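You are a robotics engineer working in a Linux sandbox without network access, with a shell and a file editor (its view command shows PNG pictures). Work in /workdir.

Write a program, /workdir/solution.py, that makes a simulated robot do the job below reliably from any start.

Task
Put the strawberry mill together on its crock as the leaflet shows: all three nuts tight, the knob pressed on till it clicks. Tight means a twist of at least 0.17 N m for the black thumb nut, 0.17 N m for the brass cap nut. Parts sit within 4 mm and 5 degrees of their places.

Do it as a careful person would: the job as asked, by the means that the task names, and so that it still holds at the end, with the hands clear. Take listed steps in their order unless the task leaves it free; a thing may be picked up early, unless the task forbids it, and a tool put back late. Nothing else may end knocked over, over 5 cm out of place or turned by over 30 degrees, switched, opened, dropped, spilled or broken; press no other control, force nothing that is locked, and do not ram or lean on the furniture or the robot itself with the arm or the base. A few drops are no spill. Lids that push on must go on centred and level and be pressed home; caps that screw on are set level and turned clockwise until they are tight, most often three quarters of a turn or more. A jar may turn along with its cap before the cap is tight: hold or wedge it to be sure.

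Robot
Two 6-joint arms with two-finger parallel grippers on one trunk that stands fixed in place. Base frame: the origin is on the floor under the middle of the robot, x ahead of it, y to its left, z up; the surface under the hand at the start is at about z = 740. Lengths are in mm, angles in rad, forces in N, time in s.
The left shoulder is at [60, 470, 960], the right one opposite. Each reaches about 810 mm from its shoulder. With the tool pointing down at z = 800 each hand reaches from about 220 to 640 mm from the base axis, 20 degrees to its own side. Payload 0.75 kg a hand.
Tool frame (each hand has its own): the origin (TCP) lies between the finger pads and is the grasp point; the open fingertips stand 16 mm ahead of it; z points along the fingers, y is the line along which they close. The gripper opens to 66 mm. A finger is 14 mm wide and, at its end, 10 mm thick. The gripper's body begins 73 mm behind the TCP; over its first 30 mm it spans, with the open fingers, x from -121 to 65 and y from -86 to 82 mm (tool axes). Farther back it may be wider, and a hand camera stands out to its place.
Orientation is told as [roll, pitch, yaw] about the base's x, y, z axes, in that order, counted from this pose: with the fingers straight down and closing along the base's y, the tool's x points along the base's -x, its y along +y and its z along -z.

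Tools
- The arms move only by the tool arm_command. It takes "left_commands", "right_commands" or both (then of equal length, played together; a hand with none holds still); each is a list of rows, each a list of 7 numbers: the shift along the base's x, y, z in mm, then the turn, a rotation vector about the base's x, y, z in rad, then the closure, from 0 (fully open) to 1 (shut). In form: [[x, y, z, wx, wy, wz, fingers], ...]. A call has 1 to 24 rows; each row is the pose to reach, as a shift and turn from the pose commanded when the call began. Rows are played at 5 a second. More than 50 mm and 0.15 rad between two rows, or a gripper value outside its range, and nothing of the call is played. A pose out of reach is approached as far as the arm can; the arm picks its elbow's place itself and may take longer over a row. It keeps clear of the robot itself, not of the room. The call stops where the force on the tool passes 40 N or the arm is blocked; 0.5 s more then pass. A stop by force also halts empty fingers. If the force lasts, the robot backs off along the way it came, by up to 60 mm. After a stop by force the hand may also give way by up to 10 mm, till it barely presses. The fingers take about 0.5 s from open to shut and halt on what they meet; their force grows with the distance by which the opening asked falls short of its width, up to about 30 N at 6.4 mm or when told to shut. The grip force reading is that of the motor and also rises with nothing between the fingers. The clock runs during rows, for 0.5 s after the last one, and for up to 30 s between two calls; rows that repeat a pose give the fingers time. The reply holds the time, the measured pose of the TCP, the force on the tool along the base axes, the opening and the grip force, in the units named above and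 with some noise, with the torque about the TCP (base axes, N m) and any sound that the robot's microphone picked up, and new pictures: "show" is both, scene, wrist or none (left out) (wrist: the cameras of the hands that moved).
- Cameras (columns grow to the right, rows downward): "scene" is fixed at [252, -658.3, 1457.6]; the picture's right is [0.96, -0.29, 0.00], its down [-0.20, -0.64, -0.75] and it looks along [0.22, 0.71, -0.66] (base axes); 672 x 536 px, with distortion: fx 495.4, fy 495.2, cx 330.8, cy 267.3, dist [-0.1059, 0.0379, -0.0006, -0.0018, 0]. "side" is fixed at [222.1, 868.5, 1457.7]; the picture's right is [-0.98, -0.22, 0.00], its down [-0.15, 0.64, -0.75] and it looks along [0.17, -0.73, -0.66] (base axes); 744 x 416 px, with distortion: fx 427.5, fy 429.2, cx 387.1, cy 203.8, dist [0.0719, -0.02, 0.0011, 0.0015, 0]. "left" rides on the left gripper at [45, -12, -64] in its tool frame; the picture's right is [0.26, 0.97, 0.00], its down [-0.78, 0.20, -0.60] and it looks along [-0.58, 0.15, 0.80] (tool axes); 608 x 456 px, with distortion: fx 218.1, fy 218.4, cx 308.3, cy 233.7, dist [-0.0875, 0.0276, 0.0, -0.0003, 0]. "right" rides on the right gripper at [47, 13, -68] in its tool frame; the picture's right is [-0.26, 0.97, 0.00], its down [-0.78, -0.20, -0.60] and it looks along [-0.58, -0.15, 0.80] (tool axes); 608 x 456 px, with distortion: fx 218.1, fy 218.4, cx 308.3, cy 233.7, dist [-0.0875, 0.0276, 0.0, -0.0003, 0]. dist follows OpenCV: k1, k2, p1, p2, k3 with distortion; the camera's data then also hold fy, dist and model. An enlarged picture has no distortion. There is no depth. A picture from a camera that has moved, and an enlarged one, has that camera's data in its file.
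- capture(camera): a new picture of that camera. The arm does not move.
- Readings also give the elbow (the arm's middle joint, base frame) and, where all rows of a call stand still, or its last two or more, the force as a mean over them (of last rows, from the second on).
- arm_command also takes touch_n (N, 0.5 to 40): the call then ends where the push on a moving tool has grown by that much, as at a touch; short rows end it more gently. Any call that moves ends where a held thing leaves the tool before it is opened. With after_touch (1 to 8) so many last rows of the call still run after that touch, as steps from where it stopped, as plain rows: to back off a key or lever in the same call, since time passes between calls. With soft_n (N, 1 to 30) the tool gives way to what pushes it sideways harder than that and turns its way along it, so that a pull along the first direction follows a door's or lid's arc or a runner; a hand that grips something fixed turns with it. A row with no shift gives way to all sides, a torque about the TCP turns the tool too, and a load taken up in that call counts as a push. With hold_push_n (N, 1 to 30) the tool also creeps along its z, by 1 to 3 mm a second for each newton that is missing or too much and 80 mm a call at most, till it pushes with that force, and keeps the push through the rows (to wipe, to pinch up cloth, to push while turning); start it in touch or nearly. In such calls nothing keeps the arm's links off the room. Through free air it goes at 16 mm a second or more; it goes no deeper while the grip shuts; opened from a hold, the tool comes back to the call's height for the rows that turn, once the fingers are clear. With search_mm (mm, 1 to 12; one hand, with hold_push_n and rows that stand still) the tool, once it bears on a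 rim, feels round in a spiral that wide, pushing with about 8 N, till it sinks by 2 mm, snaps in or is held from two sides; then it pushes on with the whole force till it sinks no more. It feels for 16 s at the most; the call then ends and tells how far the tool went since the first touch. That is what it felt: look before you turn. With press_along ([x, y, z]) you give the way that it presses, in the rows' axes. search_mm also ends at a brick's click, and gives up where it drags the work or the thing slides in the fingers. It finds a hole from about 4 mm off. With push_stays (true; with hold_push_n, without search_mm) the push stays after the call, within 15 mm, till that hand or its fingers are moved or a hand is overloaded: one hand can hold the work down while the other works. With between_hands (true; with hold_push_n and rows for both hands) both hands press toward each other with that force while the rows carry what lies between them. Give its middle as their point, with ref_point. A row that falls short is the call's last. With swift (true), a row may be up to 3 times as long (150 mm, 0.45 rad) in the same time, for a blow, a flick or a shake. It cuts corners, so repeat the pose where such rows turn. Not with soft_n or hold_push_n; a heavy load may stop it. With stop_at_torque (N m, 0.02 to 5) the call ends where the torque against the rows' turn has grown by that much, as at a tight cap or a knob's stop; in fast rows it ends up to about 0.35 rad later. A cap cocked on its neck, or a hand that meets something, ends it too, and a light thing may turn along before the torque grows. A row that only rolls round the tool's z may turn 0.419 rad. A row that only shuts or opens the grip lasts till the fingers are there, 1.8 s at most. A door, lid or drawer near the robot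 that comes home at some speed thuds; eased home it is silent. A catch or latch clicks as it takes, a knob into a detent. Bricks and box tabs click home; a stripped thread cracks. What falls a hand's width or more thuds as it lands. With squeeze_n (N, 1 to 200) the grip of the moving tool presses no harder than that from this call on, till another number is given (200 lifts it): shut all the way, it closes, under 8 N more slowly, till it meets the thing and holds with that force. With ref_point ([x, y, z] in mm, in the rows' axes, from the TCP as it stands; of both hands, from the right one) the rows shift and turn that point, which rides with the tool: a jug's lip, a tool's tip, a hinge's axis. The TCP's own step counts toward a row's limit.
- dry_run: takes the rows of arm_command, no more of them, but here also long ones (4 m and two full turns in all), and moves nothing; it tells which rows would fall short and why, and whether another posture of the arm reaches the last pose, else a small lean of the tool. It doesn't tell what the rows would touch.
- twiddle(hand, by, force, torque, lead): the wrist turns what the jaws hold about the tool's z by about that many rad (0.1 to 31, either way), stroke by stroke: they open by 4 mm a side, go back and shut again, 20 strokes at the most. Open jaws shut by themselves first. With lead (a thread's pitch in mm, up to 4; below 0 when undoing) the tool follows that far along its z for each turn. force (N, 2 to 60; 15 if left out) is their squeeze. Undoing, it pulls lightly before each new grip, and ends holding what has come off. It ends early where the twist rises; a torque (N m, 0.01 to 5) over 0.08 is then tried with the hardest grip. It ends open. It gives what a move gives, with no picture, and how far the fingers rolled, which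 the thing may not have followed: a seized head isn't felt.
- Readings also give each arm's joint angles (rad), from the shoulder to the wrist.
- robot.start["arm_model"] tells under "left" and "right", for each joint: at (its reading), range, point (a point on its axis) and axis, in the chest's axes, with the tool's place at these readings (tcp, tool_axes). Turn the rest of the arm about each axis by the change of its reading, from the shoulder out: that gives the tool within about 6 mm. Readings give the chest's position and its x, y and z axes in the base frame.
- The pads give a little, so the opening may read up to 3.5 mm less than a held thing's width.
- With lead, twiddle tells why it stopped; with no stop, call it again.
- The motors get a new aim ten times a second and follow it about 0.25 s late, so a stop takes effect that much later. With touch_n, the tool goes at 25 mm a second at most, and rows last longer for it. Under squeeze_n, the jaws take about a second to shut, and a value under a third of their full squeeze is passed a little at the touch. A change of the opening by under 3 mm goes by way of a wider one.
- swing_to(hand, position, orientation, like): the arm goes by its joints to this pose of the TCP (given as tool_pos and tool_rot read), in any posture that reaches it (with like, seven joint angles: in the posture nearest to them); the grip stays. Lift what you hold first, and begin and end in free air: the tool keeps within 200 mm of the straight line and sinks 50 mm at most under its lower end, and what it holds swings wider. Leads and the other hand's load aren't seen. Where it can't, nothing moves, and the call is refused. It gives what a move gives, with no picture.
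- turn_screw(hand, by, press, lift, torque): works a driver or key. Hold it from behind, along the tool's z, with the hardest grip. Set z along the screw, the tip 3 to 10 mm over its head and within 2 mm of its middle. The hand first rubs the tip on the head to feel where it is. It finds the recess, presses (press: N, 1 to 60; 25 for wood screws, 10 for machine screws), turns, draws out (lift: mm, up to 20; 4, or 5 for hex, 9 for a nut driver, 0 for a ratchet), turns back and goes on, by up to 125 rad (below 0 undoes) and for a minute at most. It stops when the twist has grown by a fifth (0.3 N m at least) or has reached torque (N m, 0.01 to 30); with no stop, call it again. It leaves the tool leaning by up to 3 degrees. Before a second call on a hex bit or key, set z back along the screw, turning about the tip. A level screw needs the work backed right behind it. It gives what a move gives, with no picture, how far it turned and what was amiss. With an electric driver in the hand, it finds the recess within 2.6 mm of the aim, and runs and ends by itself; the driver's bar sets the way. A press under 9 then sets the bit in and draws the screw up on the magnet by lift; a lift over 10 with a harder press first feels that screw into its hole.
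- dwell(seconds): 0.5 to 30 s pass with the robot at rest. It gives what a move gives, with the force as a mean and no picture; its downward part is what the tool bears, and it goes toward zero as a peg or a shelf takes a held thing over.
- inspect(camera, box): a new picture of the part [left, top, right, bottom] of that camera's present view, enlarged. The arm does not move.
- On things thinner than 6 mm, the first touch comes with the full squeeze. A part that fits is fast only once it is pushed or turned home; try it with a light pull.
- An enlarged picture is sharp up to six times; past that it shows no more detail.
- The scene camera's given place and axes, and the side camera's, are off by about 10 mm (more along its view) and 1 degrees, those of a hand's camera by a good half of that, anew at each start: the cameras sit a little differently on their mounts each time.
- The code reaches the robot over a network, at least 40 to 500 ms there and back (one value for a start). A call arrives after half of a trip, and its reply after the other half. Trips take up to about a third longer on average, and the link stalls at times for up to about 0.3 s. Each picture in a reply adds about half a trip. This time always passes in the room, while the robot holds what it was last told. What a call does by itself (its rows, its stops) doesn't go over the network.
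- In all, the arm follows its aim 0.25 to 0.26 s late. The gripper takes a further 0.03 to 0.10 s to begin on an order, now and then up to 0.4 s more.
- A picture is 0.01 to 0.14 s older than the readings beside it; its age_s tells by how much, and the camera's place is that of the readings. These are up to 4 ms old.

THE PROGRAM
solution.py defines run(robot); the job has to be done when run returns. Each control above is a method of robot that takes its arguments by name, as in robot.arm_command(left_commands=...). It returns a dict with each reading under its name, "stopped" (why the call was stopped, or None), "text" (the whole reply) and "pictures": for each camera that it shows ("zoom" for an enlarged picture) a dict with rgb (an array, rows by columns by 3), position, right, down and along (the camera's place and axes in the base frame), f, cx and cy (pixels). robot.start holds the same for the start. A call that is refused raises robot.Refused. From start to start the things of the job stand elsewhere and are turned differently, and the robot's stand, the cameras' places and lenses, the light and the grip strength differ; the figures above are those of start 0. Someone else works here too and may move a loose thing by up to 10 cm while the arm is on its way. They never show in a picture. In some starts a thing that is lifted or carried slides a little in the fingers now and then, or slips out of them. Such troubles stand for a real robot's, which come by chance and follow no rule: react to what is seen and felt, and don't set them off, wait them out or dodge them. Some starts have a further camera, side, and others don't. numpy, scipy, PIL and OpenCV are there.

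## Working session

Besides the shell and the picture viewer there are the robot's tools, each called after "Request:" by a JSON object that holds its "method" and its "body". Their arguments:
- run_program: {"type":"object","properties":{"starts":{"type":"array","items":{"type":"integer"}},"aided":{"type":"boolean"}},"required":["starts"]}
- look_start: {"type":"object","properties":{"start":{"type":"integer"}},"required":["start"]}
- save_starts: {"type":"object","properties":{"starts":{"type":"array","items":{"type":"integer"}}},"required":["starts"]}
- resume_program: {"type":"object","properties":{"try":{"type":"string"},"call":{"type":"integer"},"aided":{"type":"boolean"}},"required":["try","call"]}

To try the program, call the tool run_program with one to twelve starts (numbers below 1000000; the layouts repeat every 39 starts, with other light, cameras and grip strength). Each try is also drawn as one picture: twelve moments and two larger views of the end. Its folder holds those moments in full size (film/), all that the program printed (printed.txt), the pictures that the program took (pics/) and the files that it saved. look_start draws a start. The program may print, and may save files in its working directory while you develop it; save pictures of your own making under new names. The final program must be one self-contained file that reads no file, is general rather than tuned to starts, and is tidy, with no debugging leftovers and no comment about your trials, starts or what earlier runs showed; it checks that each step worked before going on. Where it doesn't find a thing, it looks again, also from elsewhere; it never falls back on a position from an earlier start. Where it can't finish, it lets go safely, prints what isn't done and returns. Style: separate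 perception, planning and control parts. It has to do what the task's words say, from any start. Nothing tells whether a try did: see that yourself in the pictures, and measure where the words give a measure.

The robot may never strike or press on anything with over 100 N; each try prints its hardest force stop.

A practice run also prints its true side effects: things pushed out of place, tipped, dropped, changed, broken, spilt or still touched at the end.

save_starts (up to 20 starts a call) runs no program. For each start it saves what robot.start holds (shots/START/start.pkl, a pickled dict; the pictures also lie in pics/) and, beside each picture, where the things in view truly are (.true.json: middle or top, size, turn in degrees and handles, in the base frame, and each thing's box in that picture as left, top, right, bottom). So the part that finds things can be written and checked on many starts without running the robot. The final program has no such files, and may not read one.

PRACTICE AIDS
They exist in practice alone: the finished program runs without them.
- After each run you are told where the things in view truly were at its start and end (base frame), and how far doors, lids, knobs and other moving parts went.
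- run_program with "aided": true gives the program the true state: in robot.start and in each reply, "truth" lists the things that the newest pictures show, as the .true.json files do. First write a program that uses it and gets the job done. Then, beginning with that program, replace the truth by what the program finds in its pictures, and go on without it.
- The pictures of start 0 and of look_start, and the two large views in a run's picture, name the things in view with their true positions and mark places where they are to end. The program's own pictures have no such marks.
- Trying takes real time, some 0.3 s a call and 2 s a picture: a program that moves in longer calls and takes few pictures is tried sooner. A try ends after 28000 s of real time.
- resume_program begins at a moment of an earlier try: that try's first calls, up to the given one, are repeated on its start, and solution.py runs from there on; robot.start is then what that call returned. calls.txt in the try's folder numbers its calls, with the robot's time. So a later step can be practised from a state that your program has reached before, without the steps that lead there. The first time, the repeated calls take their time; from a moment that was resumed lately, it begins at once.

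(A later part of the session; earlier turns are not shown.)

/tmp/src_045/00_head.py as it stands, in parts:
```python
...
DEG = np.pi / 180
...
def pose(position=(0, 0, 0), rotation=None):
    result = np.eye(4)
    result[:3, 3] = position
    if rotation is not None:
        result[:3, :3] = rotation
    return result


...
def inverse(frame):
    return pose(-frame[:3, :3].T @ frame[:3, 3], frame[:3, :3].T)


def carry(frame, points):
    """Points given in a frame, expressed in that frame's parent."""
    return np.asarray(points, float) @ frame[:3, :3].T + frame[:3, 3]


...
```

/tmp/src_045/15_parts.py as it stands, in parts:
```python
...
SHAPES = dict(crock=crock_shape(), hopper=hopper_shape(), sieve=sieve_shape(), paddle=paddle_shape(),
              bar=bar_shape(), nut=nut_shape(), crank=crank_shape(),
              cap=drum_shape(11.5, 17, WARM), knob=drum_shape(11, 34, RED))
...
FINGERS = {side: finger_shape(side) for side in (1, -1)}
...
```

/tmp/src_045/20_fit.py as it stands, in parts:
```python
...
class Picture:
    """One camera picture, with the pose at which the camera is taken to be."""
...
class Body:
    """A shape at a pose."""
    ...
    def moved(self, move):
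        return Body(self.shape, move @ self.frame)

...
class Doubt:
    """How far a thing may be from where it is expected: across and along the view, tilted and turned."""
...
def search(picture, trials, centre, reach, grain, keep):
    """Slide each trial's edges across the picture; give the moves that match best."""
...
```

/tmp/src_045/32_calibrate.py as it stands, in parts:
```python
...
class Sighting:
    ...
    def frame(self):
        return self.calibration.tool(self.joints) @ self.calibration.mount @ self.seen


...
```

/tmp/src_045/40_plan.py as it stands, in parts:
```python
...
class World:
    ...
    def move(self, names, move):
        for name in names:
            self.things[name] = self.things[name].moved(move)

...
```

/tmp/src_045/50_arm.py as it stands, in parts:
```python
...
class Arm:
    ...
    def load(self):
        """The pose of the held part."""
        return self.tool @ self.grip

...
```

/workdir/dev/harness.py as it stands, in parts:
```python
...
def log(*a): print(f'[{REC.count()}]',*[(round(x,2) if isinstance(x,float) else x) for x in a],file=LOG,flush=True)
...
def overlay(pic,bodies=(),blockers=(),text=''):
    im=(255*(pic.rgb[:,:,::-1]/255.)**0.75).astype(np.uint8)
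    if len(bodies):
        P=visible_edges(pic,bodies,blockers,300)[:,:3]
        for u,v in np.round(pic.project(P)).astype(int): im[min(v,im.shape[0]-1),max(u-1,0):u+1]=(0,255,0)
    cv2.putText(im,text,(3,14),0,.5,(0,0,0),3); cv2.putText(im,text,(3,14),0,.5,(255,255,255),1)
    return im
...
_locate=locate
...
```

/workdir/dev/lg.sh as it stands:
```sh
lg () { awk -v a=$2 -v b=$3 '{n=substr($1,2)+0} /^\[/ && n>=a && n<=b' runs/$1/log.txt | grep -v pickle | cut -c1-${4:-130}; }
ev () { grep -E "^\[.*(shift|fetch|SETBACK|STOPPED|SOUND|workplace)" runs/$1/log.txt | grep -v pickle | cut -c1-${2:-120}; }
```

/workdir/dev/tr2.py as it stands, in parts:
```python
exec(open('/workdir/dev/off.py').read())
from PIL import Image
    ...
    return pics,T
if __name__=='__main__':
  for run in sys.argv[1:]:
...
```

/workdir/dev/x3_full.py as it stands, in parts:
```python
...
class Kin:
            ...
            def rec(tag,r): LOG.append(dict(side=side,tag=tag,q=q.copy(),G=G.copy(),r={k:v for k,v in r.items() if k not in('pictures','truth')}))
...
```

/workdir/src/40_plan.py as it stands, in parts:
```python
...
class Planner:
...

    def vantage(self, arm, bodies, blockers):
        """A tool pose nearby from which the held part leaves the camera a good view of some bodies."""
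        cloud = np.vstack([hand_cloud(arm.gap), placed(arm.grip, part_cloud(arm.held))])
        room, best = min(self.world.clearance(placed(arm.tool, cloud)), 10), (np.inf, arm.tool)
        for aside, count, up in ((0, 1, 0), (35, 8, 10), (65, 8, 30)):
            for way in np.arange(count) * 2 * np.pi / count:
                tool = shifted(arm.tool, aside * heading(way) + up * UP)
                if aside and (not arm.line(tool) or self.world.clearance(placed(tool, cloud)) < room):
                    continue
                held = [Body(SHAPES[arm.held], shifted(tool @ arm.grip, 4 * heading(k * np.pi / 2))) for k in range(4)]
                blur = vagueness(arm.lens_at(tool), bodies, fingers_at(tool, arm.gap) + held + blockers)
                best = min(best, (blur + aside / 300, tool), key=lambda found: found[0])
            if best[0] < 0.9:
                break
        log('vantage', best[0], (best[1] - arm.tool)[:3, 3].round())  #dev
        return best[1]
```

```bash
cd /workdir; source dev/lg.sh; lg 045_start54 800 826 190; grep -E "^(80[0-9]|81[0-9]|82[0-4]) " runs/045_start54/moves.txt | cut -c1-180; python - <<'E'
import pickle,numpy as np
L=pickle.load(open('runs/045_start54/rec.pkl','rb'))
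for i in range(800,826):
    n,k,r=L[i]
    rows=k.get('right_commands')
    print(i,n,len(rows) if rows else '', np.round(rows[-1],2) if rows else '',{a:b for a,b in k.items() if 'commands' not in a}, r.get('right_joint angles',[0])[-1], r.get('right_finger_gap'), r.get('right_ft_torque'), r.get('stopped'))
E
```

```text
[800] locate crank 0.71 400 [  0.1 -16.6  -0.5  -0.    1.4 -33.8] 0.34
[800] crank 0.71 -18.64 [('crank', [355.0, -89.0, 869.0], -19.0, 2, [855.0, 884.0]), ('cap', [330.0, -81.0, 874.0], -172.0, 2, [865.0, 883.0])]
[802] locate cap 0.75 387 [ 1.  -1.6 -0.3  0.4  0.8 -0. ] 0.09
[802] nut at [ 1.5 -0.9 -0.4] [([330.0, -81.0, 874.0], -172.0, 2, [865.0, 883.0])]
[812] locate crank 0.62 398 [-38.8  35.   -2.1  -0.9   1.7 133.9] 0.34
[812] crank 0.62 115.31 [('crank', [316.0, -54.0, 870.0], 115.0, 1, [856.0, 884.0]), ('cap', [328.0, -79.0, 874.0], -42.0, 1, [865.0, 883.0])]
[814] locate cap 0.69 400 [-1.7  2.2 -0.4 -1.  -0.8  0. ] 0.1
[814] nut at [-0.2  1.3 -0.8] [([328.0, -79.0, 874.0], -42.0, 1, [865.0, 883.0])]
[823] locate crank 0.61 400 [-0.5 -1.  -1.4 -0.9  0.   0.3] 0.34
[823] crank 0.61 115.63 [('crank', [316.0, -55.0, 870.0], 115.0, 0, [857.0, 883.0]), ('cap', [327.0, -80.0, 874.0], -42.0, 0, [865.0, 882.0])]
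[825] locate cap 0.72 400 [-0.5 -0.9 -0.2 -0.3 -0.7 -0. ] 0.09
[825] nut at [-0.8  0.4 -1. ] [([327.0, -80.0, 874.0], -42.0, 0, [865.0, 882.0])]
803 r F 1 want   -2.8   13.9    6.3   -1.7  -13.6   -2.2 | miss   -0.0   -2.1    3.3    2.0   -4.8   -1.5 | lead   -5.6   14.5    5.7   -3.3    2.7   -2.0 | band    5.6   13.0    8
805 r c 1 want    0.0    0.0    0.0    0.0    0.0    0.0 | miss   -0.1   -0.3    0.4    0.0   -0.2   -0.1 | lead    0.1   18.6   11.3   -3.0    0.1    0.1 | band    5.6   13.0    8
808 r c 1 want    0.0    0.0    0.0    0.0    0.0    0.0 | miss    1.5   -1.9    3.6   -2.2   -6.4    5.3 | lead   -1.5    1.9   -3.6    2.2    6.4   -5.3 | band    5.6   13.0    8
810 r F 1 want   -3.9    6.9  -21.2   11.6   32.7   -8.3 | miss    1.9   -0.8    6.0   -5.6   -8.8    4.2 | lead   -7.2   13.7  -12.8    6.2    8.2   -6.6 | band    5.8   13.1    8
815 r F 1 want    7.5    5.1   -3.3   -3.0   -5.6    8.6 | miss   -0.6    0.3   -3.3    2.5    1.0   -2.6 | lead    6.2   12.8   -5.7   -4.0   -2.1    5.4 | band    5.9   13.0    8
817 r c 1 want    0.0    0.0    0.0    0.0    0.0    0.0 | miss    0.3   -1.0    2.7   -1.6   -0.1    0.9 | lead   -0.3   19.3    9.2   -1.4    0.0   -0.9 | band    5.9   13.0    8
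819 r c 1 want    0.0    0.0    0.0    0.0    0.0    0.0 | miss    0.1   -0.0   -0.3    1.1    2.0    1.8 | lead   -0.1    0.0    0.3   -1.1   -2.0   -1.8 | band    5.9   13.0    8
821 r F 1 want    0.8   -4.5    2.0    3.6   -1.1   -0.5 | miss   -0.6    2.0   -2.3    3.2    4.8   -0.7 | lead    6.4  -14.6   10.1   -0.7   -5.3    0.7 | band    6.0   13.3    8
800 inspect   {'camera': 'right', 'box': [149, 7, 451, 306]} 0 None None None
801 arm_command 1 [ 0.   -0.    0.   -0.   -0.    0.    0.41] {'swift': True} -2.794 38.9 [0.08, -0.11, -0.11] None
802 inspect   {'camera': 'right', 'box': [251, 156, 352, 247]} 0 None None None
803 arm_command 3 [-1.64e+00 -6.71e+00 -1.90e+01 -3.00e-02  2.00e-02 -1.00e-02  4.10e-01] {} -2.796 38.9 [-0.08, 0.09, -0.12] None
804 arm_command 1 [ 0. -0.  0.  0.  0.  0.  1.] {} -2.8 20.8 [-0.04, -0.01, -0.07] None
805 arm_command 2 [-2.83 -0.06 -3.68 -0.01  0.01  0.    1.  ] {} -2.8 20.8 [-0.11, 0.02, -0.05] None
806 arm_command 24 [ 0.    0.08  0.   -0.02  0.05 -3.04  1.  ] {'stop_at_torque': 0.15} 0.234 20.8 [-0.27, 0.14, 0.2] None
807 arm_command 11 [ 0.03 -0.02 -0.   -0.01  0.02 -1.08  1.  ] {'stop_at_torque': 0.15} 1.318 20.8 [-0.13, 0.03, 0.16] None
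808 arm_command 3 [ 2.470e+00  3.930e+00  1.166e+01  3.000e-02 -3.000e-02  1.000e-02
  1.000e+00] {} 1.323 20.8 [-0.35, 0.18, 0.0] None
809 arm_command 1 [0.   0.   0.   0.   0.   0.   0.41] {} 1.323 38.8 [-0.09, 0.12, 0.02] None
810 arm_command 2 [ 2.42  0.06 -1.37 -0.01  0.02 -0.    0.41] {} 1.319 38.8 [0.1, -0.07, -0.1] None
811 arm_command 18 [-0.04 -0.06 -0.    0.01  0.08 -2.17  0.41] {'swift': True} -2.787 38.8 [-0.04, 0.08, -0.14] None
812 inspect   {'camera': 'right', 'box': [150, 40, 445, 309]} 0 None None None
813 arm_command 1 [ 0.    0.   -0.   -0.   -0.    0.    0.41] {'swift': True} -2.787 38.8 [-0.02, 0.05, -0.1] None
814 inspect   {'camera': 'right', 'box': [249, 160, 351, 254]} 0 None None None
815 arm_command 2 [-5.33  5.53 -2.05  0.   -0.   -0.01  0.41] {} -2.78 38.8 [-0.03, 0.1, 0.12] None
816 arm_command 1 [-0.  0.  0.  0.  0.  0.  1.] {} -2.777 21.7 [-0.1, 0.09, 0.09] None
817 arm_command 2 [-0.1  -6.45 -7.45 -0.02  0.01 -0.    1.  ] {} -2.777 21.2 [0.06, -0.02, -0.07] None
818 arm_command 5 [-0.01  0.    0.   -0.    0.   -0.17  1.  ] {'stop_at_torque': 0.15} -2.615 20.9 [0.14, -0.05, 0.14] None
819 arm_command 3 [ 2.120e+00  3.420e+00  1.135e+01  2.000e-02 -1.000e-02  1.000e-02
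  1.000e+00] {} -2.615 20.9 [0.05, -0.19, -0.1] None
820 arm_command 1 [ 0.   -0.    0.    0.    0.    0.    0.41] {} -2.615 38.8 [0.18, -0.04, 0.0] None
821 arm_command 2 [-4.7   0.47  5.61  0.01  0.    0.    0.41] {} -2.615 38.8 [0.07, -0.1, 0.1] None
822 arm_command 6 [ 0.01 -0.    0.   -0.   -0.01  0.19  0.41] {'swift': True} -2.793 38.8 [-0.02, -0.01, -0.1] None
823 inspect   {'camera': 'right', 'box': [154, 7, 460, 312]} 0 None None None
824 arm_command 1 [ 0.   -0.    0.    0.    0.    0.    0.41] {'swift': True} -2.793 38.8 [0.03, -0.04, -0.13] None
825 inspect   {'camera': 'right', 'box': [251, 156, 352, 251]} 0 None None None
```

```bash
cd /workdir; cat > dev/pc1.py <<'E'
import pickle,numpy as np,glob,re,sys
for d in sorted(glob.glob('runs/04[15]_start*')):
    L=pickle.load(open(d+'/rec.pkl','rb'))
    ev=[(int(m.group(1)),float(m.group(2))) for m in re.finditer(r'^\[(\d+)\] crank [\d.]+ (-?[\d.]+)',open(d+'/log.txt').read(),re.M)]
    out=[]
    for (a,ya),(b,yb) in zip(ev,ev[1:]):
        if b-a>16: continue
        roll=0
        for i in range(a,b):
            n,k,r=L[i]
            if 'stop_at_torque' in k:
                side='left' if 'left_commands' in k else 'right'
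                j=i-1
                while side+'_joint angles' not in L[j][2]: j-=1
                roll+=r[side+'_joint angles'][-1]-L[j][2][side+'_joint angles'][-1]
        t=(ya-yb)%360
        if t>350:t-=360
        lost=abs(roll)*57.3-t
        if abs(lost)<40: out.append(f'{abs(roll)*57.3:.0f}:{lost:.0f}')
    print(d[5:],out)
E
python dev/pc1.py
```

```text
041_start16 ['31:6', '310:-7']
041_start22 []
041_start23 ['320:10', '31:4', '70:14', '14:-0']
041_start24 ['217:7', '7:-6', '298:6']
041_start25 ['320:12', '283:6', '312:-6']
041_start26 ['284:12', '12:0', '56:7', '7:4']
041_start27 []
041_start39 ['301:13', '13:-0', '58:-2']
041_start42 []
041_start44 []
041_start46 ['320:10', '62:4', '60:-1']
041_start53 ['22:6']
045_start22 ['311:10', '10:-3', '119:-1']
045_start27 ['300:18', '18:-0', '308:-2']
045_start39 ['52:3', '63:-0']
045_start40 ['248:10', '10:0', '303:4']
045_start42 ['271:15', '14:-0']
045_start44 ['321:14', '20:4', '123:-1']
045_start48 ['321:17', '271:5', '59:3']
045_start50 ['135:11', '12:1', '124:7', '7:-2']
045_start51 ['201:8', '8:1', '121:16', '17:-1']
045_start54 ['236:10', '9:10', '10:10', '10:10', '10:10', '10:11', '11:11', '11:11', '10:11', '321:13', '64:5', '311:10', '10:-3']
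045_start60 ['269:10', '10:-0', '55:-3']
045_start64 ['321:31', '251:6', '310:-0']
```

```bash
cd /workdir; source dev/lg.sh; lg 045_start40 925 1075 200 | cut -c1-200 | head -90
```

```text
[926] locate crank 0.65 400 [  -5.2   -8.3    5.6   -9.   -16.  -115.9] 2.02
[929] locate hopper+bar 0.43 400 [-0.1 -0.4 -0.1 -0.1 -0.1 -0.1] 0.27
[930] locate paddle 0.21 400 [  0.8  -0.4   0.1  -0.1  -0.  -21.4] 0.33
[930] flats -131.48 [('paddle', [381.0, -94.0, 840.0], -135.0, 3, [803.0, 876.0])]
[930] shift crank right 3.45 [ 400. -370.  744.]
[934] locate crank 0.7 400 [ 0.6 -0.1 -2.   3.1 -0.1 -0.4] 0.2
[935] at 14 [ 0.3  1.   2.2  0.1 -0.4  0.3]
[936] locate crank 0.66 359 [-0.2 -0.1 -0.3 -0.2  0.2 -0.1] 0.19
[937] at 0 [-0.4 -0.  -0.5 -0.1  0.2  0. ]
[938] shut 6.9 8
[940] locate crank 0.49 279 [-0.2  0.9 -1.8 -0.9  0.4  1. ] 0.35
[940] grip 6.9 [-36.93 -39.1   38.75] [ 0.2 13.5]
[944] locate crank 0.48 276 [ 1.3 -0.3 -0.2  0.  -0.5  0.5] 0.29
[944] grip 6.9 [-37.07 -38.84  39.17] [-0.7 -0.2]
[946] down False [ 0.2  0.  -0.3 -0.   0.1 -0.1] [-8. -2.  1.]
[947] down False [ 1.8  0.2 -0.9 -0.  -0.3  0.2] [3. 0. 9.]
[948] down True [ 1.8  0.5 -1.   0.2 -0.3 -0.2] [6. 2. 7.]
[951] fetch crank right 0.15 0.0 42.2 42.2
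[954] locate crank 0.63 400 [ 2.2  0.5  1.9 -0.1  1.1 -0.5] 0.3
[955] at 14 [ 0.7 -0.3  0.7 -0.1  0.3 -0.5]
[956] locate crank 0.62 400 [-0.1 -0.3 -0.3 -0.1  0.5  0. ] 0.22
[961] at 0 [ 0.4 -0.4  0.2  0.2  0.  -0.1]
[962] shut 18.2 20.2
[964] locate crank 0.64 400 [ 0.5 -0.  -1.  -0.4 -0.6  0.2] 0.32
[964] grip 18.2 [28.28 -0.41 18.92] [-0.5  0.4]
[968] locate crank 0.52 400 [ 0.1 -0.6  0.7 -0.2  0.8 -0.1] 0.27
[968] grip 18.2 [28.73 -0.05 17.82] [ 0.6 -0.1]
[968] vantage 0.29 [0. 0. 0.]
[970] locate hopper+bar 0.37 350 [-0.3 -0.2 -0.4  0.3 -0.2  0.2] 0.28
[972] hover [-0.6  1.3 27.1  0.1 -0.1  0. ]
[973] locate paddle 0.49 264 [ 2.1 -0.2  0.4  0.  -0.  -4.4] 0.22
[975] hover [ 0.   0.1 19.7 -0.2 -0.6  0.2]
[976] locate crank 0.54 400 [ 0.5 -0.2  0.4 -0.1  0.1  0.1] 0.19
[976] grip 18.2 [28.8  -0.12 17.65] [-0.8 -0.4]
[977] locate paddle 0.43 269 [ 0.1 -0.3  0.2  0.1 -0.1 -0.1] 0.17
[985] hover [ 0.3  0.4 12.7  0.2 -0.2 -0.1]
[986] down False [ 0.2  0.7 10.1  0.1 -0.1 -0.1] [-0.  0.  8.]
[987] down False [ 0.4  1.2  8.3  0.2 -0.1 -0.1] [0. 2. 9.]
[988] down True [-0.   0.3  7.1  0.2 -0.  -0.1] [1. 4. 9.]
[989] down True [-1.7 -1.7  0.4 -0.5  0.4 -0.1] [2. 4. 5.]
[990] down False [-1.  -0.2 -0.2 -0.2  0.1  0. ] [-3. -3.  9.]
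[991] down True [-0.9  0.1 -0.7 -0.1  0.1  0. ] [ 2.  3. 11.]
[991] lowered crank -0.7
[997] locate hopper 0.51 346 [ 0.3  0.   0.3 -0.5  0.3  1.7] 0.36
[997] locate crank 0.33 400 [ 1.7 -1.3  4.7 -7.7  6.4 -2.8] 1.13
[997] seated crank 0.51 0.33 [-0.32 -0.83  9.43] 9.98 -2.92 [('crank', [403.0, -75.0, 871.0], 43.0, 15, [849.0, 893.0])]
[999] locate hopper 0.5 359 [ 0.2  0.6 -0.   0.1 -0.5  2.7] 0.31
[999] locate crank 0.46 400 [ 2.6 -2.8  1.8 -9.8 12.2 -5.4] 1.1
[999] seated crank 0.5 0.46 [-0.82 -1.17  9.21] 15.62 -5.1 [('crank', [403.0, -75.0, 871.0], 43.0, 15, [849.0, 893.0])]
[999] SETBACK crank the crank does not sit right 
[1004] locate hopper+bar 0.42 383 [-0.3 -0.4 -0.1  0.1  0.4 -4.5] 0.34
[1005] locate paddle 0.3 400 [-1.   0.3 -0.8 -0.1 -0.1  0.9] 0.34
[1005] flats -135.05 [('paddle', [380.0, -94.0, 839.0], -135.0, 0, [806.0, 873.0])]
[1005] fetch crank right 0.22 12.0 42.2 42.2
[1008] locate crank 0.37 400 [-0.6  0.3  0.4 -1.6  0.1 -0.1] 0.2
[1009] at 14 [ 0.2 -0.6  0.5 -0.3  0.1  0.1]
[1010] locate crank 0.4 400 [-0.3  0.1 -0.8 -0.1 -0.7 -0. ] 0.19
[1012] at 0 [-0.6  0.3 -0.9  0.2  0.1 -0. ]
[1013] shut 18.1 20.2
[1015] locate crank 0.48 400 [ 0.8  0.2 -0.4  0.1 -0.6  0.1] 0.26
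[1015] grip 18.1 [28.84 -0.25 14.49] [10.8 10.6]
[1017] locate crank 0.51 400 [ 0.4  0.1 -0.1  0.3 -0.2  0. ] 0.29
[1017] grip 18.1 [28.87 -0.25 14.79] [-0.6 -0.6]
[1017] vantage 0.31 [0. 0. 0.]
[1019] locate hopper+bar 0.4 344 [-0.2 -0.3 -0.   0.1 -0.2 -0.3] 0.24
[1019] hover [ 1.1 -1.  27.8  0.1 -0.2  0.1]
[1020] locate paddle 0.44 357 [-1.1  0.5 -0.5 -0.4  0.1  0.3] 0.21
[1023] hover [-0.2 -0.3 19.5 -0.2 -0.4 -0. ]
[1024] locate crank 0.53 400 [ 0.5  0.   0.4 -0.1  0.1 -0. ] 0.16
[1024] grip 18.1 [28.89 -0.21 14.56] [-0.7  0.2]
[1025] locate paddle 0.46 328 [ 0.1  0.2 -0.  -0.1 -0.1 -0. ] 0.17
[1033] hover [-0.6 -0.6 11.7 -0.1  0.1  0.1]
[1034] down False [-0.3 -0.4  7.3 -0.   0.1 -0. ] [-1. -1.  3.]
[1035] down False [ 0.3  0.2  2.5 -0.   0.1  0. ] [-1. -1.  2.]
[1036] down False [ 0.4  0.5  0.9 -0.   0.1  0. ] [-1.  0.  6.]
[1037] down True [ 0.3  0.6  0.2  0.  -0.   0. ] [1. 2. 6.]
[1038] down True [ 0.3  0.7 -0.4  0.1 -0.1  0. ] [2. 3. 6.]
[1038] lowered crank -0.38
[1044] locate hopper 0.5 348 [ 0.4  0.4  0.4 -0.3  0.3  1.1] 0.37
[1044] locate crank 0.45 400 [-1.8 -2.   0.3 -6.9  6.2 -1. ] 1.14
[1044] seated crank 0.5 0.45 [-3.32  0.31  4.77] 9.28 -0.97 [('crank', [401.0, -74.0, 867.0], 45.0, 8, [849.0, 885.0])]
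[1046] locate hopper 0.52 351 [-0.1  0.3 -0.3  0.2 -0.6 -1.6] 0.23
[1046] locate crank 0.49 400 [-0.2 -0.5 -1.6 -4.6  8.3  1. ] 0.82
[1046] seated crank 0.52 0.49 [-1.16 -0.57  2.72] 9.46 1.33 [('crank', [401.0, -74.0, 867.0], 45.0, 8, [849.0, 885.0])]
[1046] checkpoint cra t 1748.0 cpu 190 MB 262 22:12
[1046] shift cap right 1.01 [ 400. -370.  744.]
[1049] locate cap 0.61 379 [-0.6 -0.2 -0.2 -0.2  0.3  0. ] 0.12
[1050] at 14 [0.3 1.  0.4 0.1 0.2 0.2]
[1051] locate cap 0.61 357 [-0.1  0.  -0.  -0.1 -0.   0. ] 0.1
[1056] at 0 [ 0.5 -0.  -0.2 -0.  -0.4 -0.3]
```

```bash
cd /workdir; source dev/lg.sh; lg 045_start50 222 262 150; echo; lg 045_start60 120 200 190
```

```text
[223] locate hopper 0.48 400 [ 0.5 -0.1  0.5 -0.1  0.2  0.1] 0.37
[223] locate paddle 0.51 400 [-0.6  0.2  0.7 -0.   0.1 -0.4] 0.93
[223] seated paddle 0.48 0.51 [-0.37 -0.62  0.74] 0.13 -0.36 [('paddle', [383.0, 198.0, 839.0], -72.0, 0, [806.0, 873.0])]
[223] checkpoint pad t 401.0 cpu 58 MB 252 21:44
[223] shift bar right 0.39 [370. -40. 740.]
[227] locate bar 0.63 400 [-0.2  0.2  0.7  0.6  0.3 -0.1] 0.2
[229] at 14 [-0.9 -0.2 -0.8 -0.  -0.   0.1]
[230] locate bar 0.66 400 [ 0.3 -0.  -0.2  0.1  0.3  0. ] 0.2
[238] at 0 [ 1.8  1.1  2.5  0.1 -0.4  0.1]
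[238] SETBACK bar the fingers do not get to the bar 
[241] shift bar right 0.79 [370. -40. 740.]
[245] locate bar 0.65 400 [ 0.5 -0.2  0.2 -0.4 -0.2  0.1] 0.19
[246] at 14 [-0.5 -0.5 -0.9 -0.1  0.1 -0. ]
[247] locate bar 0.64 400 [ 0.2  0.2  0.1 -0.3 -0.1  0. ] 0.21
[255] at 0 [ 0.8  0.7 -0.7  0.8  0.   0.1]
[256] shut 25.4 26
[258] locate bar 0.63 400 [ 0.4  0.1 -0.  -1.1 -0.1  0.1] 0.22
[258] grip 25.4 [ 1.94  0.   17.83] [-0.1  1.1]
[261] locate bar 0.59 400 [ 0.6 -0.1 -0.2  0.   0.4  0.1] 0.32
[261] grip 25.4 [ 1.69 -0.06 17.81] [ 0.3 -0.1]

[123] at 0 [-0.4 -0.7 -0.6  0.6  0.3  0.2]
[124] shut 4.7 5.8
[126] locate hopper 0.71 361 [ 3.8 -0.1 -1.8 -1.  -1.3 -2.1] 0.39
[126] grip 4.7 [-0.86 85.15 67.29] [-0.1  1.1]
[129] locate hopper 0.52 365 [-0.  -0.6 -0.4  0.3  0.3 -0. ] 0.28
[129] grip 4.7 [-0.74 84.88 67.4 ] [-0.2 -0.9]
[129] vantage 0.61 [35.  0. 10.]
[131] locate crock 0.48 400 [ 0.9 -0.3  0.3 -0.1  0.3 -0. ] 0.21
[133] hover [-1.2 -0.9 61.  -0.1  0.  -0.1]
[134] hover [ 0.1  0.2 14.  -0.1 -0.2  0.3]
[135] locate hopper 0.45 391 [ 0.4 -4.4 -5.4  1.   1.6 -2.4] 0.18
[135] grip 5.0 [-3.67 83.1  72.42] [ 1.2 -1.4]
[136] locate crock 0.54 198 [-0.  -0.3 -0.4  0.  -0.2 -0. ] 0.07
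[144] hover [-0.8  0.9  9.3  0.1  0.6  0. ]
[145] down False [ 0.8 -0.5  5.7 -0.4 -0.1  0.2] [ 2. -2.  2.]
[146] down False [ 1.  -0.6  2.6 -0.3  0.   0.2] [ 2. -2.  1.]
[147] down False [ 1.  -1.   0.8 -0.3  0.   0.2] [-0.  0.  7.]
[148] down True [ 1.1 -1.3  1.  -0.2 -0.2 -0. ] [-2.  4.  5.]
[148] lowered hopper 0.99
[154] locate crock 0.4 347 [ 0.   0.7  0.3 -0.1 -0.   0.1] 0.15
[154] locate hopper 0.57 400 [ 2.4 -2.9  2.9 -2.  -2.3 -1.6] 0.27
[154] seated hopper 0.4 0.57 [-2.75  4.94  3.  ] 3.08 -1.5 [('hopper', [337.0, 98.0, 835.0], -168.0, 3, [798.0, 872.0])]
[156] locate crock 0.4 262 [-0.1 -0.1  0.1 -0.3  0.  -0.1] 0.14
[156] locate hopper 0.55 400 [ 2.5 -3.   2.9 -1.4 -2.4 -1.7] 0.24
[156] seated hopper 0.4 0.55 [-2.96  4.69  2.97] 2.73 -1.67 [('hopper', [337.0, 98.0, 835.0], -168.0, 3, [798.0, 872.0])]
[156] SETBACK hopper the hopper does not sit right 
[159] fetch hopper left 0.07 0.0 27.8 27.8
[162] locate hopper 0.51 400 [-0.1 -0.3 -0.  -0.1 -0.   0.3] 0.34
[163] at 14 [-0.1 -0.3  1.2  0.1  0.4  0.3]
[164] locate hopper 0.54 400 [ 0.1  0.1  0.2 -1.3 -2.6 -0.1] 0.3
[165] at 0 [-0.4  0.3  0.2  0.1  0.2  0.3]
[166] shut 5.0 5.8
[168] locate hopper 0.51 384 [-0.6 -1.6 -5.1 -2.3  0.8 -1. ] 0.32
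[168] grip 4.8 [ 0.72 84.41 70.08] [1.2 1.4]
[170] locate hopper 0.52 387 [ 0.3 -0.5 -0.1  0.1 -0.   0. ] 0.31
[170] grip 4.9 [ 0.72 84.45 70.3 ] [ 0.1 -0. ]
[170] vantage 0.62 [35.  0. 10.]
[172] locate crock 0.5 400 [-0.1  0.2 -0.1  0.3  0.3 -0.6] 0.27
[174] hover [-0.5 -1.3 58.9 -0.1  0.  -0.2]
[175] hover [ 0.5 -0.6 15.  -0.1  0.1 -0.2]
[176] locate hopper 0.52 388 [ 0.1 -0.7 -0.6  0.   0.1 -0.1] 0.23
[176] grip 4.9 [ 0.62 84.36 70.52] [ 0.1 -0.4]
[177] locate crock 0.57 185 [-0.4 -0.4 -0.3 -0.1 -0.2 -0. ] 0.1
[185] hover [-0.   0.4 10.   0.4 -0.1 -0. ]
[186] down False [-0.7 -0.8  4.9 -0.2 -0.  -0. ] [-0. -2.  1.]
[187] down False [-0.3 -0.9  0.8 -0.1  0.  -0. ] [-1. -2.  2.]
[188] down False [-0.2 -0.9 -0.7  0.   0.  -0. ] [-0. -1.  8.]
[189] down True [-0.1 -1.1 -0.7 -0.2 -0.  -0. ] [ 1. -3. 12.]
[189] lowered hopper -0.74
[195] locate crock 0.53 319 [ 0.1  0.8  0.2  0.3 -0.   0.1] 0.18
[195] locate hopper 0.52 400 [-0.5 -1.2 -0.4 -0.3 -0.3  0.1] 0.3
[195] seated hopper 0.53 0.52 [ 0.63  1.27 -0.37] 0.45 0.07 [('hopper', [334.0, 100.0, 831.0], -167.0, 0, [800.0, 863.0])]
[195] checkpoint hop t 359.4 cpu 57 MB 264 21:44
[195] fetch sieve left 0.17 12.0 33 33
[199] locate sieve 0.64 400 [-0.5  0.6 -0.9  0.1 -0.1  0. ] 0.27
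[200] at 14 [ 0.1  0.3  0.6  0.1 -0.2 -0.4]
```

```bash
cd /workdir; cat dev/o1.py; python dev/o1.py 045; tail -30 runs/045_start54/printed.txt | cut -c1-200; python - <<'E'
import json
t=json.load(open('/workdir/start0/pics/000_scene.json')); print(t.keys())
import glob
f=glob.glob('/workdir/shots/0/pics/*scene*.true.json')[0]
for x in json.load(open(f)) if isinstance(json.load(open(f)),list) else json.load(open(f))['things']: print(x)
E
```

```text
import pickle,sys,glob,re,numpy as np
for run in sorted(glob.glob(f'runs/{sys.argv[1]}_*')):
    R=pickle.load(open(run+'/rec.pkl','rb')); ck=[(int(m[1]),m[2]) for m in re.finditer(r'\[(\d+)\] checkpoint (\w+)',open(run+'/log.txt').read())]
    out=[]
    for c,tag in ck[1:]:
        for i in range(c,0,-1):
            T={t['name']:t for t in R[i][2].get('truth',[])}
            if 'stoneware crock' in T and 'mill hopper' in T: break
        C,H=T['stoneware crock'],T['mill hopper']; y=np.radians(C['yaw']); d=np.subtract(H['centre'],C['centre'])[:2]
        out.append('%s %4.1f %4.1f %2d'%(tag,d@(np.cos(y),np.sin(y)),d@(-np.sin(y),np.cos(y)),(H['yaw']-C['yaw']+90)%180-90))
    print(run[-2:],' | '.join(out))
22 hop  0.6  0.8  0 | sie  0.6  0.8  0 | pad  0.6  0.8  0 | bar -0.3  1.4  0 | nut  1.4  0.3  0 | sec -1.9 -1.1  0 | cra -1.9 -1.1  0 | cap -2.8 -0.6  0 | kno -2.8 -0.6  0
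27 hop  1.2 -0.7  0 | sie  1.2 -0.7  0 | pad  1.2 -0.7  0 | bar  1.2 -0.7  0 | nut  1.2 -0.7  0 | sec -1.2  0.7  0 | cra -1.2  0.7  0 | cap -1.9 -0.6  0 | kno -1.9 -0.6  0
39 hop -0.7  1.2  0 | sie -0.7  1.2  0 | pad -0.7  1.2  0 | bar -0.7  1.2  0 | nut  1.9 -0.5 -1 | sec  1.9 -0.5  0 | cra  1.9 -0.5  0 | cap  2.9 -0.7 -1 | kno  2.9 -0.7 -1
40 hop -1.0 -0.2  0 | sie -1.0 -0.2  0 | pad -0.2  1.0  0 | bar -0.2  1.0  0 | nut -0.9  1.8  0 | sec  2.2  0.0  0 | cra  2.2  0.0  0 | cap  3.1  0.5  0 | kno  3.1  0.5  0
42 hop  0.2 -1.0 -1 | sie  0.2 -1.0 -1 | pad  0.2 -1.0 -1 | bar  0.2 -1.0  0 | nut -2.2  0.5  0 | sec -2.6 -1.7  0 | cra -2.6 -1.7  0 | cap -2.4  1.4  0 | kno -2.4  1.4  0
44 hop  0.6  0.8  0 | sie  0.6  0.8  0 | pad  0.6  0.8  0 | bar  0.6  0.8  0 | nut  1.4  0.1  0 | sec  1.4  0.1 -1 | cra  1.4  0.1 -1 | cap  2.8  0.3 -1 | kno  2.8  0.3 -1
48 hop  0.0  0.0  1 | sie  1.0 -0.1  0 | pad  1.0 -0.1  0 | bar  1.0 -0.1  0 | nut  3.1  0.4  0 | sec  2.0 -0.3 -1 | cra  2.0 -0.3 -1 | cap  2.0 -0.3  0 | kno  2.0 -0.3  0
50 hop  0.3  0.9  0 | sie  0.3  0.9  0 | pad  0.3  0.9  0 | bar  0.3  0.9  0 | nut  2.2  0.4  0 | sec  2.2  0.3  0 | cra  2.2  0.3  0 | cap  2.6  1.2  0 | kno  2.6  1.2  0
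51 hop -1.4 -0.4  0 | sie -1.4 -0.4  0 | pad -1.4 -0.4  0 | bar -0.5 -0.9  0 | nut -2.7 -0.7  0 | sec -1.4 -0.4  0 | cra -1.4 -0.4  0 | cap -1.8 -1.3  0 | kno -1.8 -1.3  0
54 hop  0.3 -1.0  0 | sie -1.0 -0.3  0 | pad -1.2  0.7  0 | bar -1.2  0.7  0 | nut  0.0  0.0 -1 | sec  1.9  0.7 -1 | cra  1.9  0.7 -1 | cap  2.8  1.0  0 | kno  2.8  1.0  0
60 hop -0.2 -1.0  0 | sie -0.2 -1.0  0 | pad -0.2 -1.0  0 | bar -2.2 -0.5  0 | nut -1.1 -0.8  0 | sec -2.0  0.3 -1 | cra -2.0  0.3 -1 | cap -1.0  0.2  0 | kno -1.0  0.2  0
64 hop  0.0  0.0  0 | sie -0.6 -1.3  0 | pad  0.0  0.0  0 | bar  0.0  0.0  0 | nut  1.9  0.7  0 | sec  1.3 -0.6  0 | cra  1.3 -0.6  0 | cap  2.2 -0.3  0 | kno  2.2 -0.3  0
A setback on the way to the cap: the crank does not turn along with its cap.
undone [] 1781.7
dict_keys(['position', 'right', 'down', 'along', 'f', 'cx', 'cy', 'fy', 'dist', 'model', 'age_s'])
{'name': 'stoneware crock', 'centre': [507.0, 45.0, 795.0], 'size': [204.0, 138.0, 111.0], 'yaw': 165.0, 'tilt': 0, 'foot_top_z': [740.0, 851.0], 'box': [290, 235, 396, 317]}
{'name': 'mill hopper', 'centre': [552.0, 467.0, 775.0], 'size': [200.0, 136.0, 63.0], 'yaw': -95.0, 'tilt': 0, 'foot_top_z': [744.0, 807.0], 'box': [281, 151, 333, 197]}
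{'name': 'sieve disc', 'centre': [369.0, 451.0, 754.0], 'size': [88.0, 88.0, 21.0], 'yaw': 96.0, 'tilt': 0, 'foot_top_z': [744.0, 765.0], 'box': [229, 191, 258, 211]}
{'name': 'mill paddle', 'centre': [322.0, 53.0, 773.0], 'size': [84.0, 84.0, 67.0], 'yaw': -3.0, 'tilt': 0, 'foot_top_z': [740.0, 807.0], 'box': [231, 287, 273, 325]}
{'name': 'red bridge bar', 'centre': [434.0, -213.0, 759.0], 'size': [200.0, 26.0, 6.0], 'yaw': -1.0, 'tilt': 0, 'foot_top_z': [756.0, 762.0], 'box': [289, 379, 409, 423]}
{'name': 'mill crank', 'centre': [425.0, -318.0, 757.0], 'size': [75.0, 24.0, 26.0], 'yaw': -93.0, 'tilt': 0, 'foot_top_z': [744.0, 770.0], 'box': [354, 437, 380, 487]}
{'name': 'black thumb nut', 'centre': [344.0, -103.0, 747.0], 'size': [25.0, 25.0, 14.0], 'yaw': -62.0, 'tilt': 0, 'foot_top_z': [740.0, 754.0], 'box': [274, 360, 289, 374]}
{'name': 'black thumb nut', 'centre': [404.0, -167.0, 751.0], 'size': [25.0, 25.0, 14.0], 'yaw': 153.0, 'tilt': 0, 'foot_top_z': [744.0, 758.0], 'box': [317, 378, 332, 393]}
{'name': 'brass cap nut', 'centre': [337.0, -21.0, 748.0], 'size': [23.0, 23.0, 17.0], 'yaw': 6.0, 'tilt': 0, 'foot_top_z': [740.0, 757.0], 'box': [261, 328, 274, 342]}
{'name': 'red crank knob', 'centre': [462.0, -93.0, 757.0], 'size': [22.0, 22.0, 34.0], 'yaw': -96.0, 'tilt': 0, 'foot_top_z': [740.0, 774.0], 'box': [336, 334, 348, 355]}
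{'name': 'yellow hopper tray', 'centre': [459.0, 405.0, 749.0], 'size': [240.0, 320.0, 18.0], 'yaw': -84.0, 'tilt': 0, 'foot_top_z': [740.0, 758.0], 'box': [216, 177, 353, 246]}
{'name': 'yellow crank tray', 'centre': [433.0, -263.0, 748.0], 'size': [240.0, 320.0, 16.0], 'yaw': -91.0, 'tilt': 0, 'foot_top_z': [740.0, 756.0], 'box': [248, 351, 484, 531]}
```

```bash
cd /workdir; cat dev/off.py; cat dev/x7.py | head -50; cat dev/m.py; cat /tmp/ed1.py; sed -n 1,30p dev/fr8.py
```

```text
# offline: load a checkpoint without a robot
import os,glob; os.makedirs('/tmp/off',exist_ok=True); os.chdir('/tmp/off')
exec(open('/workdir/dev/lib.py').read()); exec(open('/workdir/dev/harness.py').read())
def offline(run,tag,cls=None):
    run=os.path.basename(glob.glob(f'/workdir/runs/{run}*')[0])
    class R: start={}; Refused=RuntimeError
    return begin(R,cls or Assembly,(run,tag))
def main(robot):
    job=begin(robot,Assembly); W=job.world; PL=job.planner; A=job.arms[1]; T=W.frame('right tray')
    tr=lambda n:[t[1:4] for t in truths([n,'right tray'])]
    for name,at,way in (('nut',(-120,80),(-1,1)),('cap',(120,80),(1,1))):
        try:
            goals=[T@standing(*at,4,k*np.pi/6) for k in range(12)]
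            job.shift(PL.transfer(name,W.frame(name),goals,SET_DOWN_RISE))
            d=T[:3,:3]@unit((*way,0))
            for k in range(2):
                fp=W.floor_plan; W.floor_plan=lambda *a:cKDTree((W.frame(name)[:3,3]-15*d)[None,:2])
                plan=PL.way_out(name); W.floor_plan=fp
                job.nudge(plan); print('in',name,(inverse(T)@W.frame(name))[:3,3].round(1),plan.grasp.lean/DEG,tr(name))
            for k in range(4):
                r=PL.finger_room(name); print('room',r)
                if r>=SCANT_ROOM or not job.make_room(name): break
                print('out',name,(inverse(T)@W.frame(name))[:3,3].round(1),tr(name))
            job.shift(PL.aside(name,A,[W.frame('crock')[:3,3]])); print('moved',tr(name))
        except Setback as e: print(name,e); job.make_safe()
#!/usr/bin/env python
# m.py run [first call] [last call] [cols] [scale]: montage of the fit overlays
import sys,glob,cv2,numpy as np,re
run=glob.glob('/workdir/runs/'+sys.argv[1]+'*')[0]; a=sys.argv[2:]+[None]*4
lo,hi,cols,sc=int(a[0] or 0),int(a[1] or 9999),int(a[2] or 4),float(a[3] or .75)
ims=[cv2.resize(cv2.imread(f),None,fx=sc,fy=sc,interpolation=cv2.INTER_AREA) for f in sorted(glob.glob(run+'/fit*.jpg')) if lo<=int(re.search(r'fit(\d+)',f)[1])<=hi]
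h=int(456*sc);w=int(608*sc);cols=min(cols,len(ims))
W=np.zeros((h*((len(ims)+cols-1)//cols),w*cols,3),np.uint8)
for k,i in enumerate(ims):
    f=min(1,h/i.shape[0],w/i.shape[1]); i=cv2.resize(i,(int(i.shape[1]*f),int(i.shape[0]*f)),interpolation=cv2.INTER_AREA)
    W[(k//cols)*h:(k//cols)*h+i.shape[0],(k%cols)*w:(k%cols)*w+i.shape[1]]=i
cv2.imwrite('/workdir/view/a.png',W); print(len(ims),W.shape)
import re
def sub(f,a,b,n=1):
    p='/workdir/'+f; s=open(p).read()
    assert s.count(a)>=1, (f,a)
    assert n!=1 or s.count(a)==1, (f,a,s.count(a))
    open(p,'w').write(s.replace(a,b))
exec(open('/workdir/dev/lib.py').read())
D=pickle.load(open('runs/012_start1/fr.pkl','rb')); a0=D[0][2]
dev=np.array([d[3][4]-d[2][4] for d in D]).reshape(6,48)*1e3; dev-=dev.mean()
F=np.array([d[4][0] for d in D]).reshape(6,48)
for k in range(6):
    print(k,dev[k,11:30][::-1].round().astype(int)); print(' ',dev[k,29:48].round().astype(int), np.corrcoef(dev[k,11:29][::-1],dev[k,30:48])[0,1].round(2))
x=dev.ravel(); print([round(np.corrcoef(x[:-l],x[l:])[0,1],2) for l in range(1,8)])
```

```bash
cd /workdir; cat > dev/ce1.py <<'E'
exec(open('/workdir/dev/off.py').read())
import re
def loadfit(f):
    D=pickle.load(open(f,'rb')); p=Picture.__new__(Picture); vars(p).update(D['pic']); p._tones={}
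    p.rgb=cv2.imdecode(np.frombuffer(D['png'],np.uint8),1)
    mk=lambda L:[Body(FINGERS[n[1]] if isinstance(n,tuple) else SHAPES[n],F) for n,F in L]
    return p,mk(D['bodies']),mk(D['blockers']),D
if __name__=='__main__':
  ims=[]
  for run in sorted(glob.glob('/workdir/runs/04[15]_*')):
    txt=open(run+'/log.txt').read(); m=re.search(r'\[(\d+)\] checkpoint cap',txt)
    if not m: continue
    c=int(m[1]); fs=glob.glob(f'{run}/fit{c:04d}_hopper+bar.pkl')
    if not fs: continue
    p,bodies,blockers,D=loadfit(fs[0])
    R=pickle.load(open(run+'/rec.pkl','rb')); T={t['name']:t for t in R[c][2].get('truth',[])}
    C,H=T['stoneware crock'],T['mill hopper']; d=np.subtract(H['centre'],C['centre'])[:2]
    top=[b.moved(D['move']) for b in bodies]; blk=[b if b.shape in FINGERS.values() else b.moved(D['move']) for b in blockers if b.shape is not SHAPES['crock']]
    crock=Body(SHAPES['crock'],top[0].frame@pose((0,0,-60)))
    fit=_locate(p,[crock],blk+top,Doubt(5,0.5,0.2*DEG,2*DEG))
    off=inverse(fit.move@crock.frame)@crock.frame
    at=np.array([0,0,105.]); o=carry(off,at)-at
    print(run[-11:],round(D['score'],2),round(fit.score,2),fit.count,o.round(1),'true',(d@crock.frame[:2,:2]).round(1))
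    ims.append(cv2.resize(overlay(p,[crock.moved(fit.move)],blk+top,run[-11:]),(600,450)))
  cv2.imwrite('/workdir/view/a.png',np.vstack([np.hstack(ims[0:3]),np.hstack(ims[3:6])]))
E
python dev/ce1.py
```

```text
041_start16 0.45 0.49 284 [ 1.1 -1.3  0.3] true [ 1.2 -0.7]
041_start23 0.44 0.55 284 [-2.2  0.  -0.4] true [-2. -0.]
041_start24 0.45 0.5 294 [ 2.2 -1.2  0.1] true [ 2.6 -1.2]
041_start25 0.44 0.56 287 [ 2.2  0.6 -0.2] true [1.9 0.6]
041_start26 0.46 0.56 265 [ 2.1 -0.3  0.3] true [ 3.  -0.5]
041_start39 0.56 0.56 273 [-2.2 -0.1 -0.3] true [-2.2 -0.5]
041_start46 0.44 0.45 304 [ 2.6 -0.3  0.1] true [ 2.  -0.3]
041_start53 0.38 0.42 303 [ 2.4 -1.4  0.1] true [ 2.5 -1.3]
045_start22 0.46 0.56 306 [-1.8 -0.9 -0.1] true [-2.8 -0.6]
045_start27 0.53 0.57 293 [2.6 0.4 0.1] true [1.9 0.6]
045_start39 0.53 0.6 256 [-2.1  0.2 -0.2] true [-2.9  0.7]
045_start40 0.41 0.47 298 [ 2.6  0.4 -0. ] true [3.1 0.5]
045_start42 0.64 0.58 266 [-2.2  0.7 -0.2] true [-2.5  1.4]
045_start44 0.56 0.53 219 [-2.3  0.1  0. ] true [-2.8 -0.3]
045_start48 0.62 0.57 271 [-1.8  1.  -0.2] true [-2.   0.3]
045_start50 0.51 0.56 252 [-2.1 -0.7  0. ] true [-2.6 -1.2]
045_start51 0.59 0.6 262 [ 1.8  0.9 -0.2] true [1.8 1.3]
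045_start54 0.53 0.54 270 [-2.3 -0.4  0. ] true [-2.8 -1. ]
045_start60 0.47 0.45 311 [ 1.5 -0.7 -0.3] true [ 1.  -0.2]
045_start64 0.49 0.47 306 [ 2.4 -1.3  0.2] true [ 2.2 -0.3]
```

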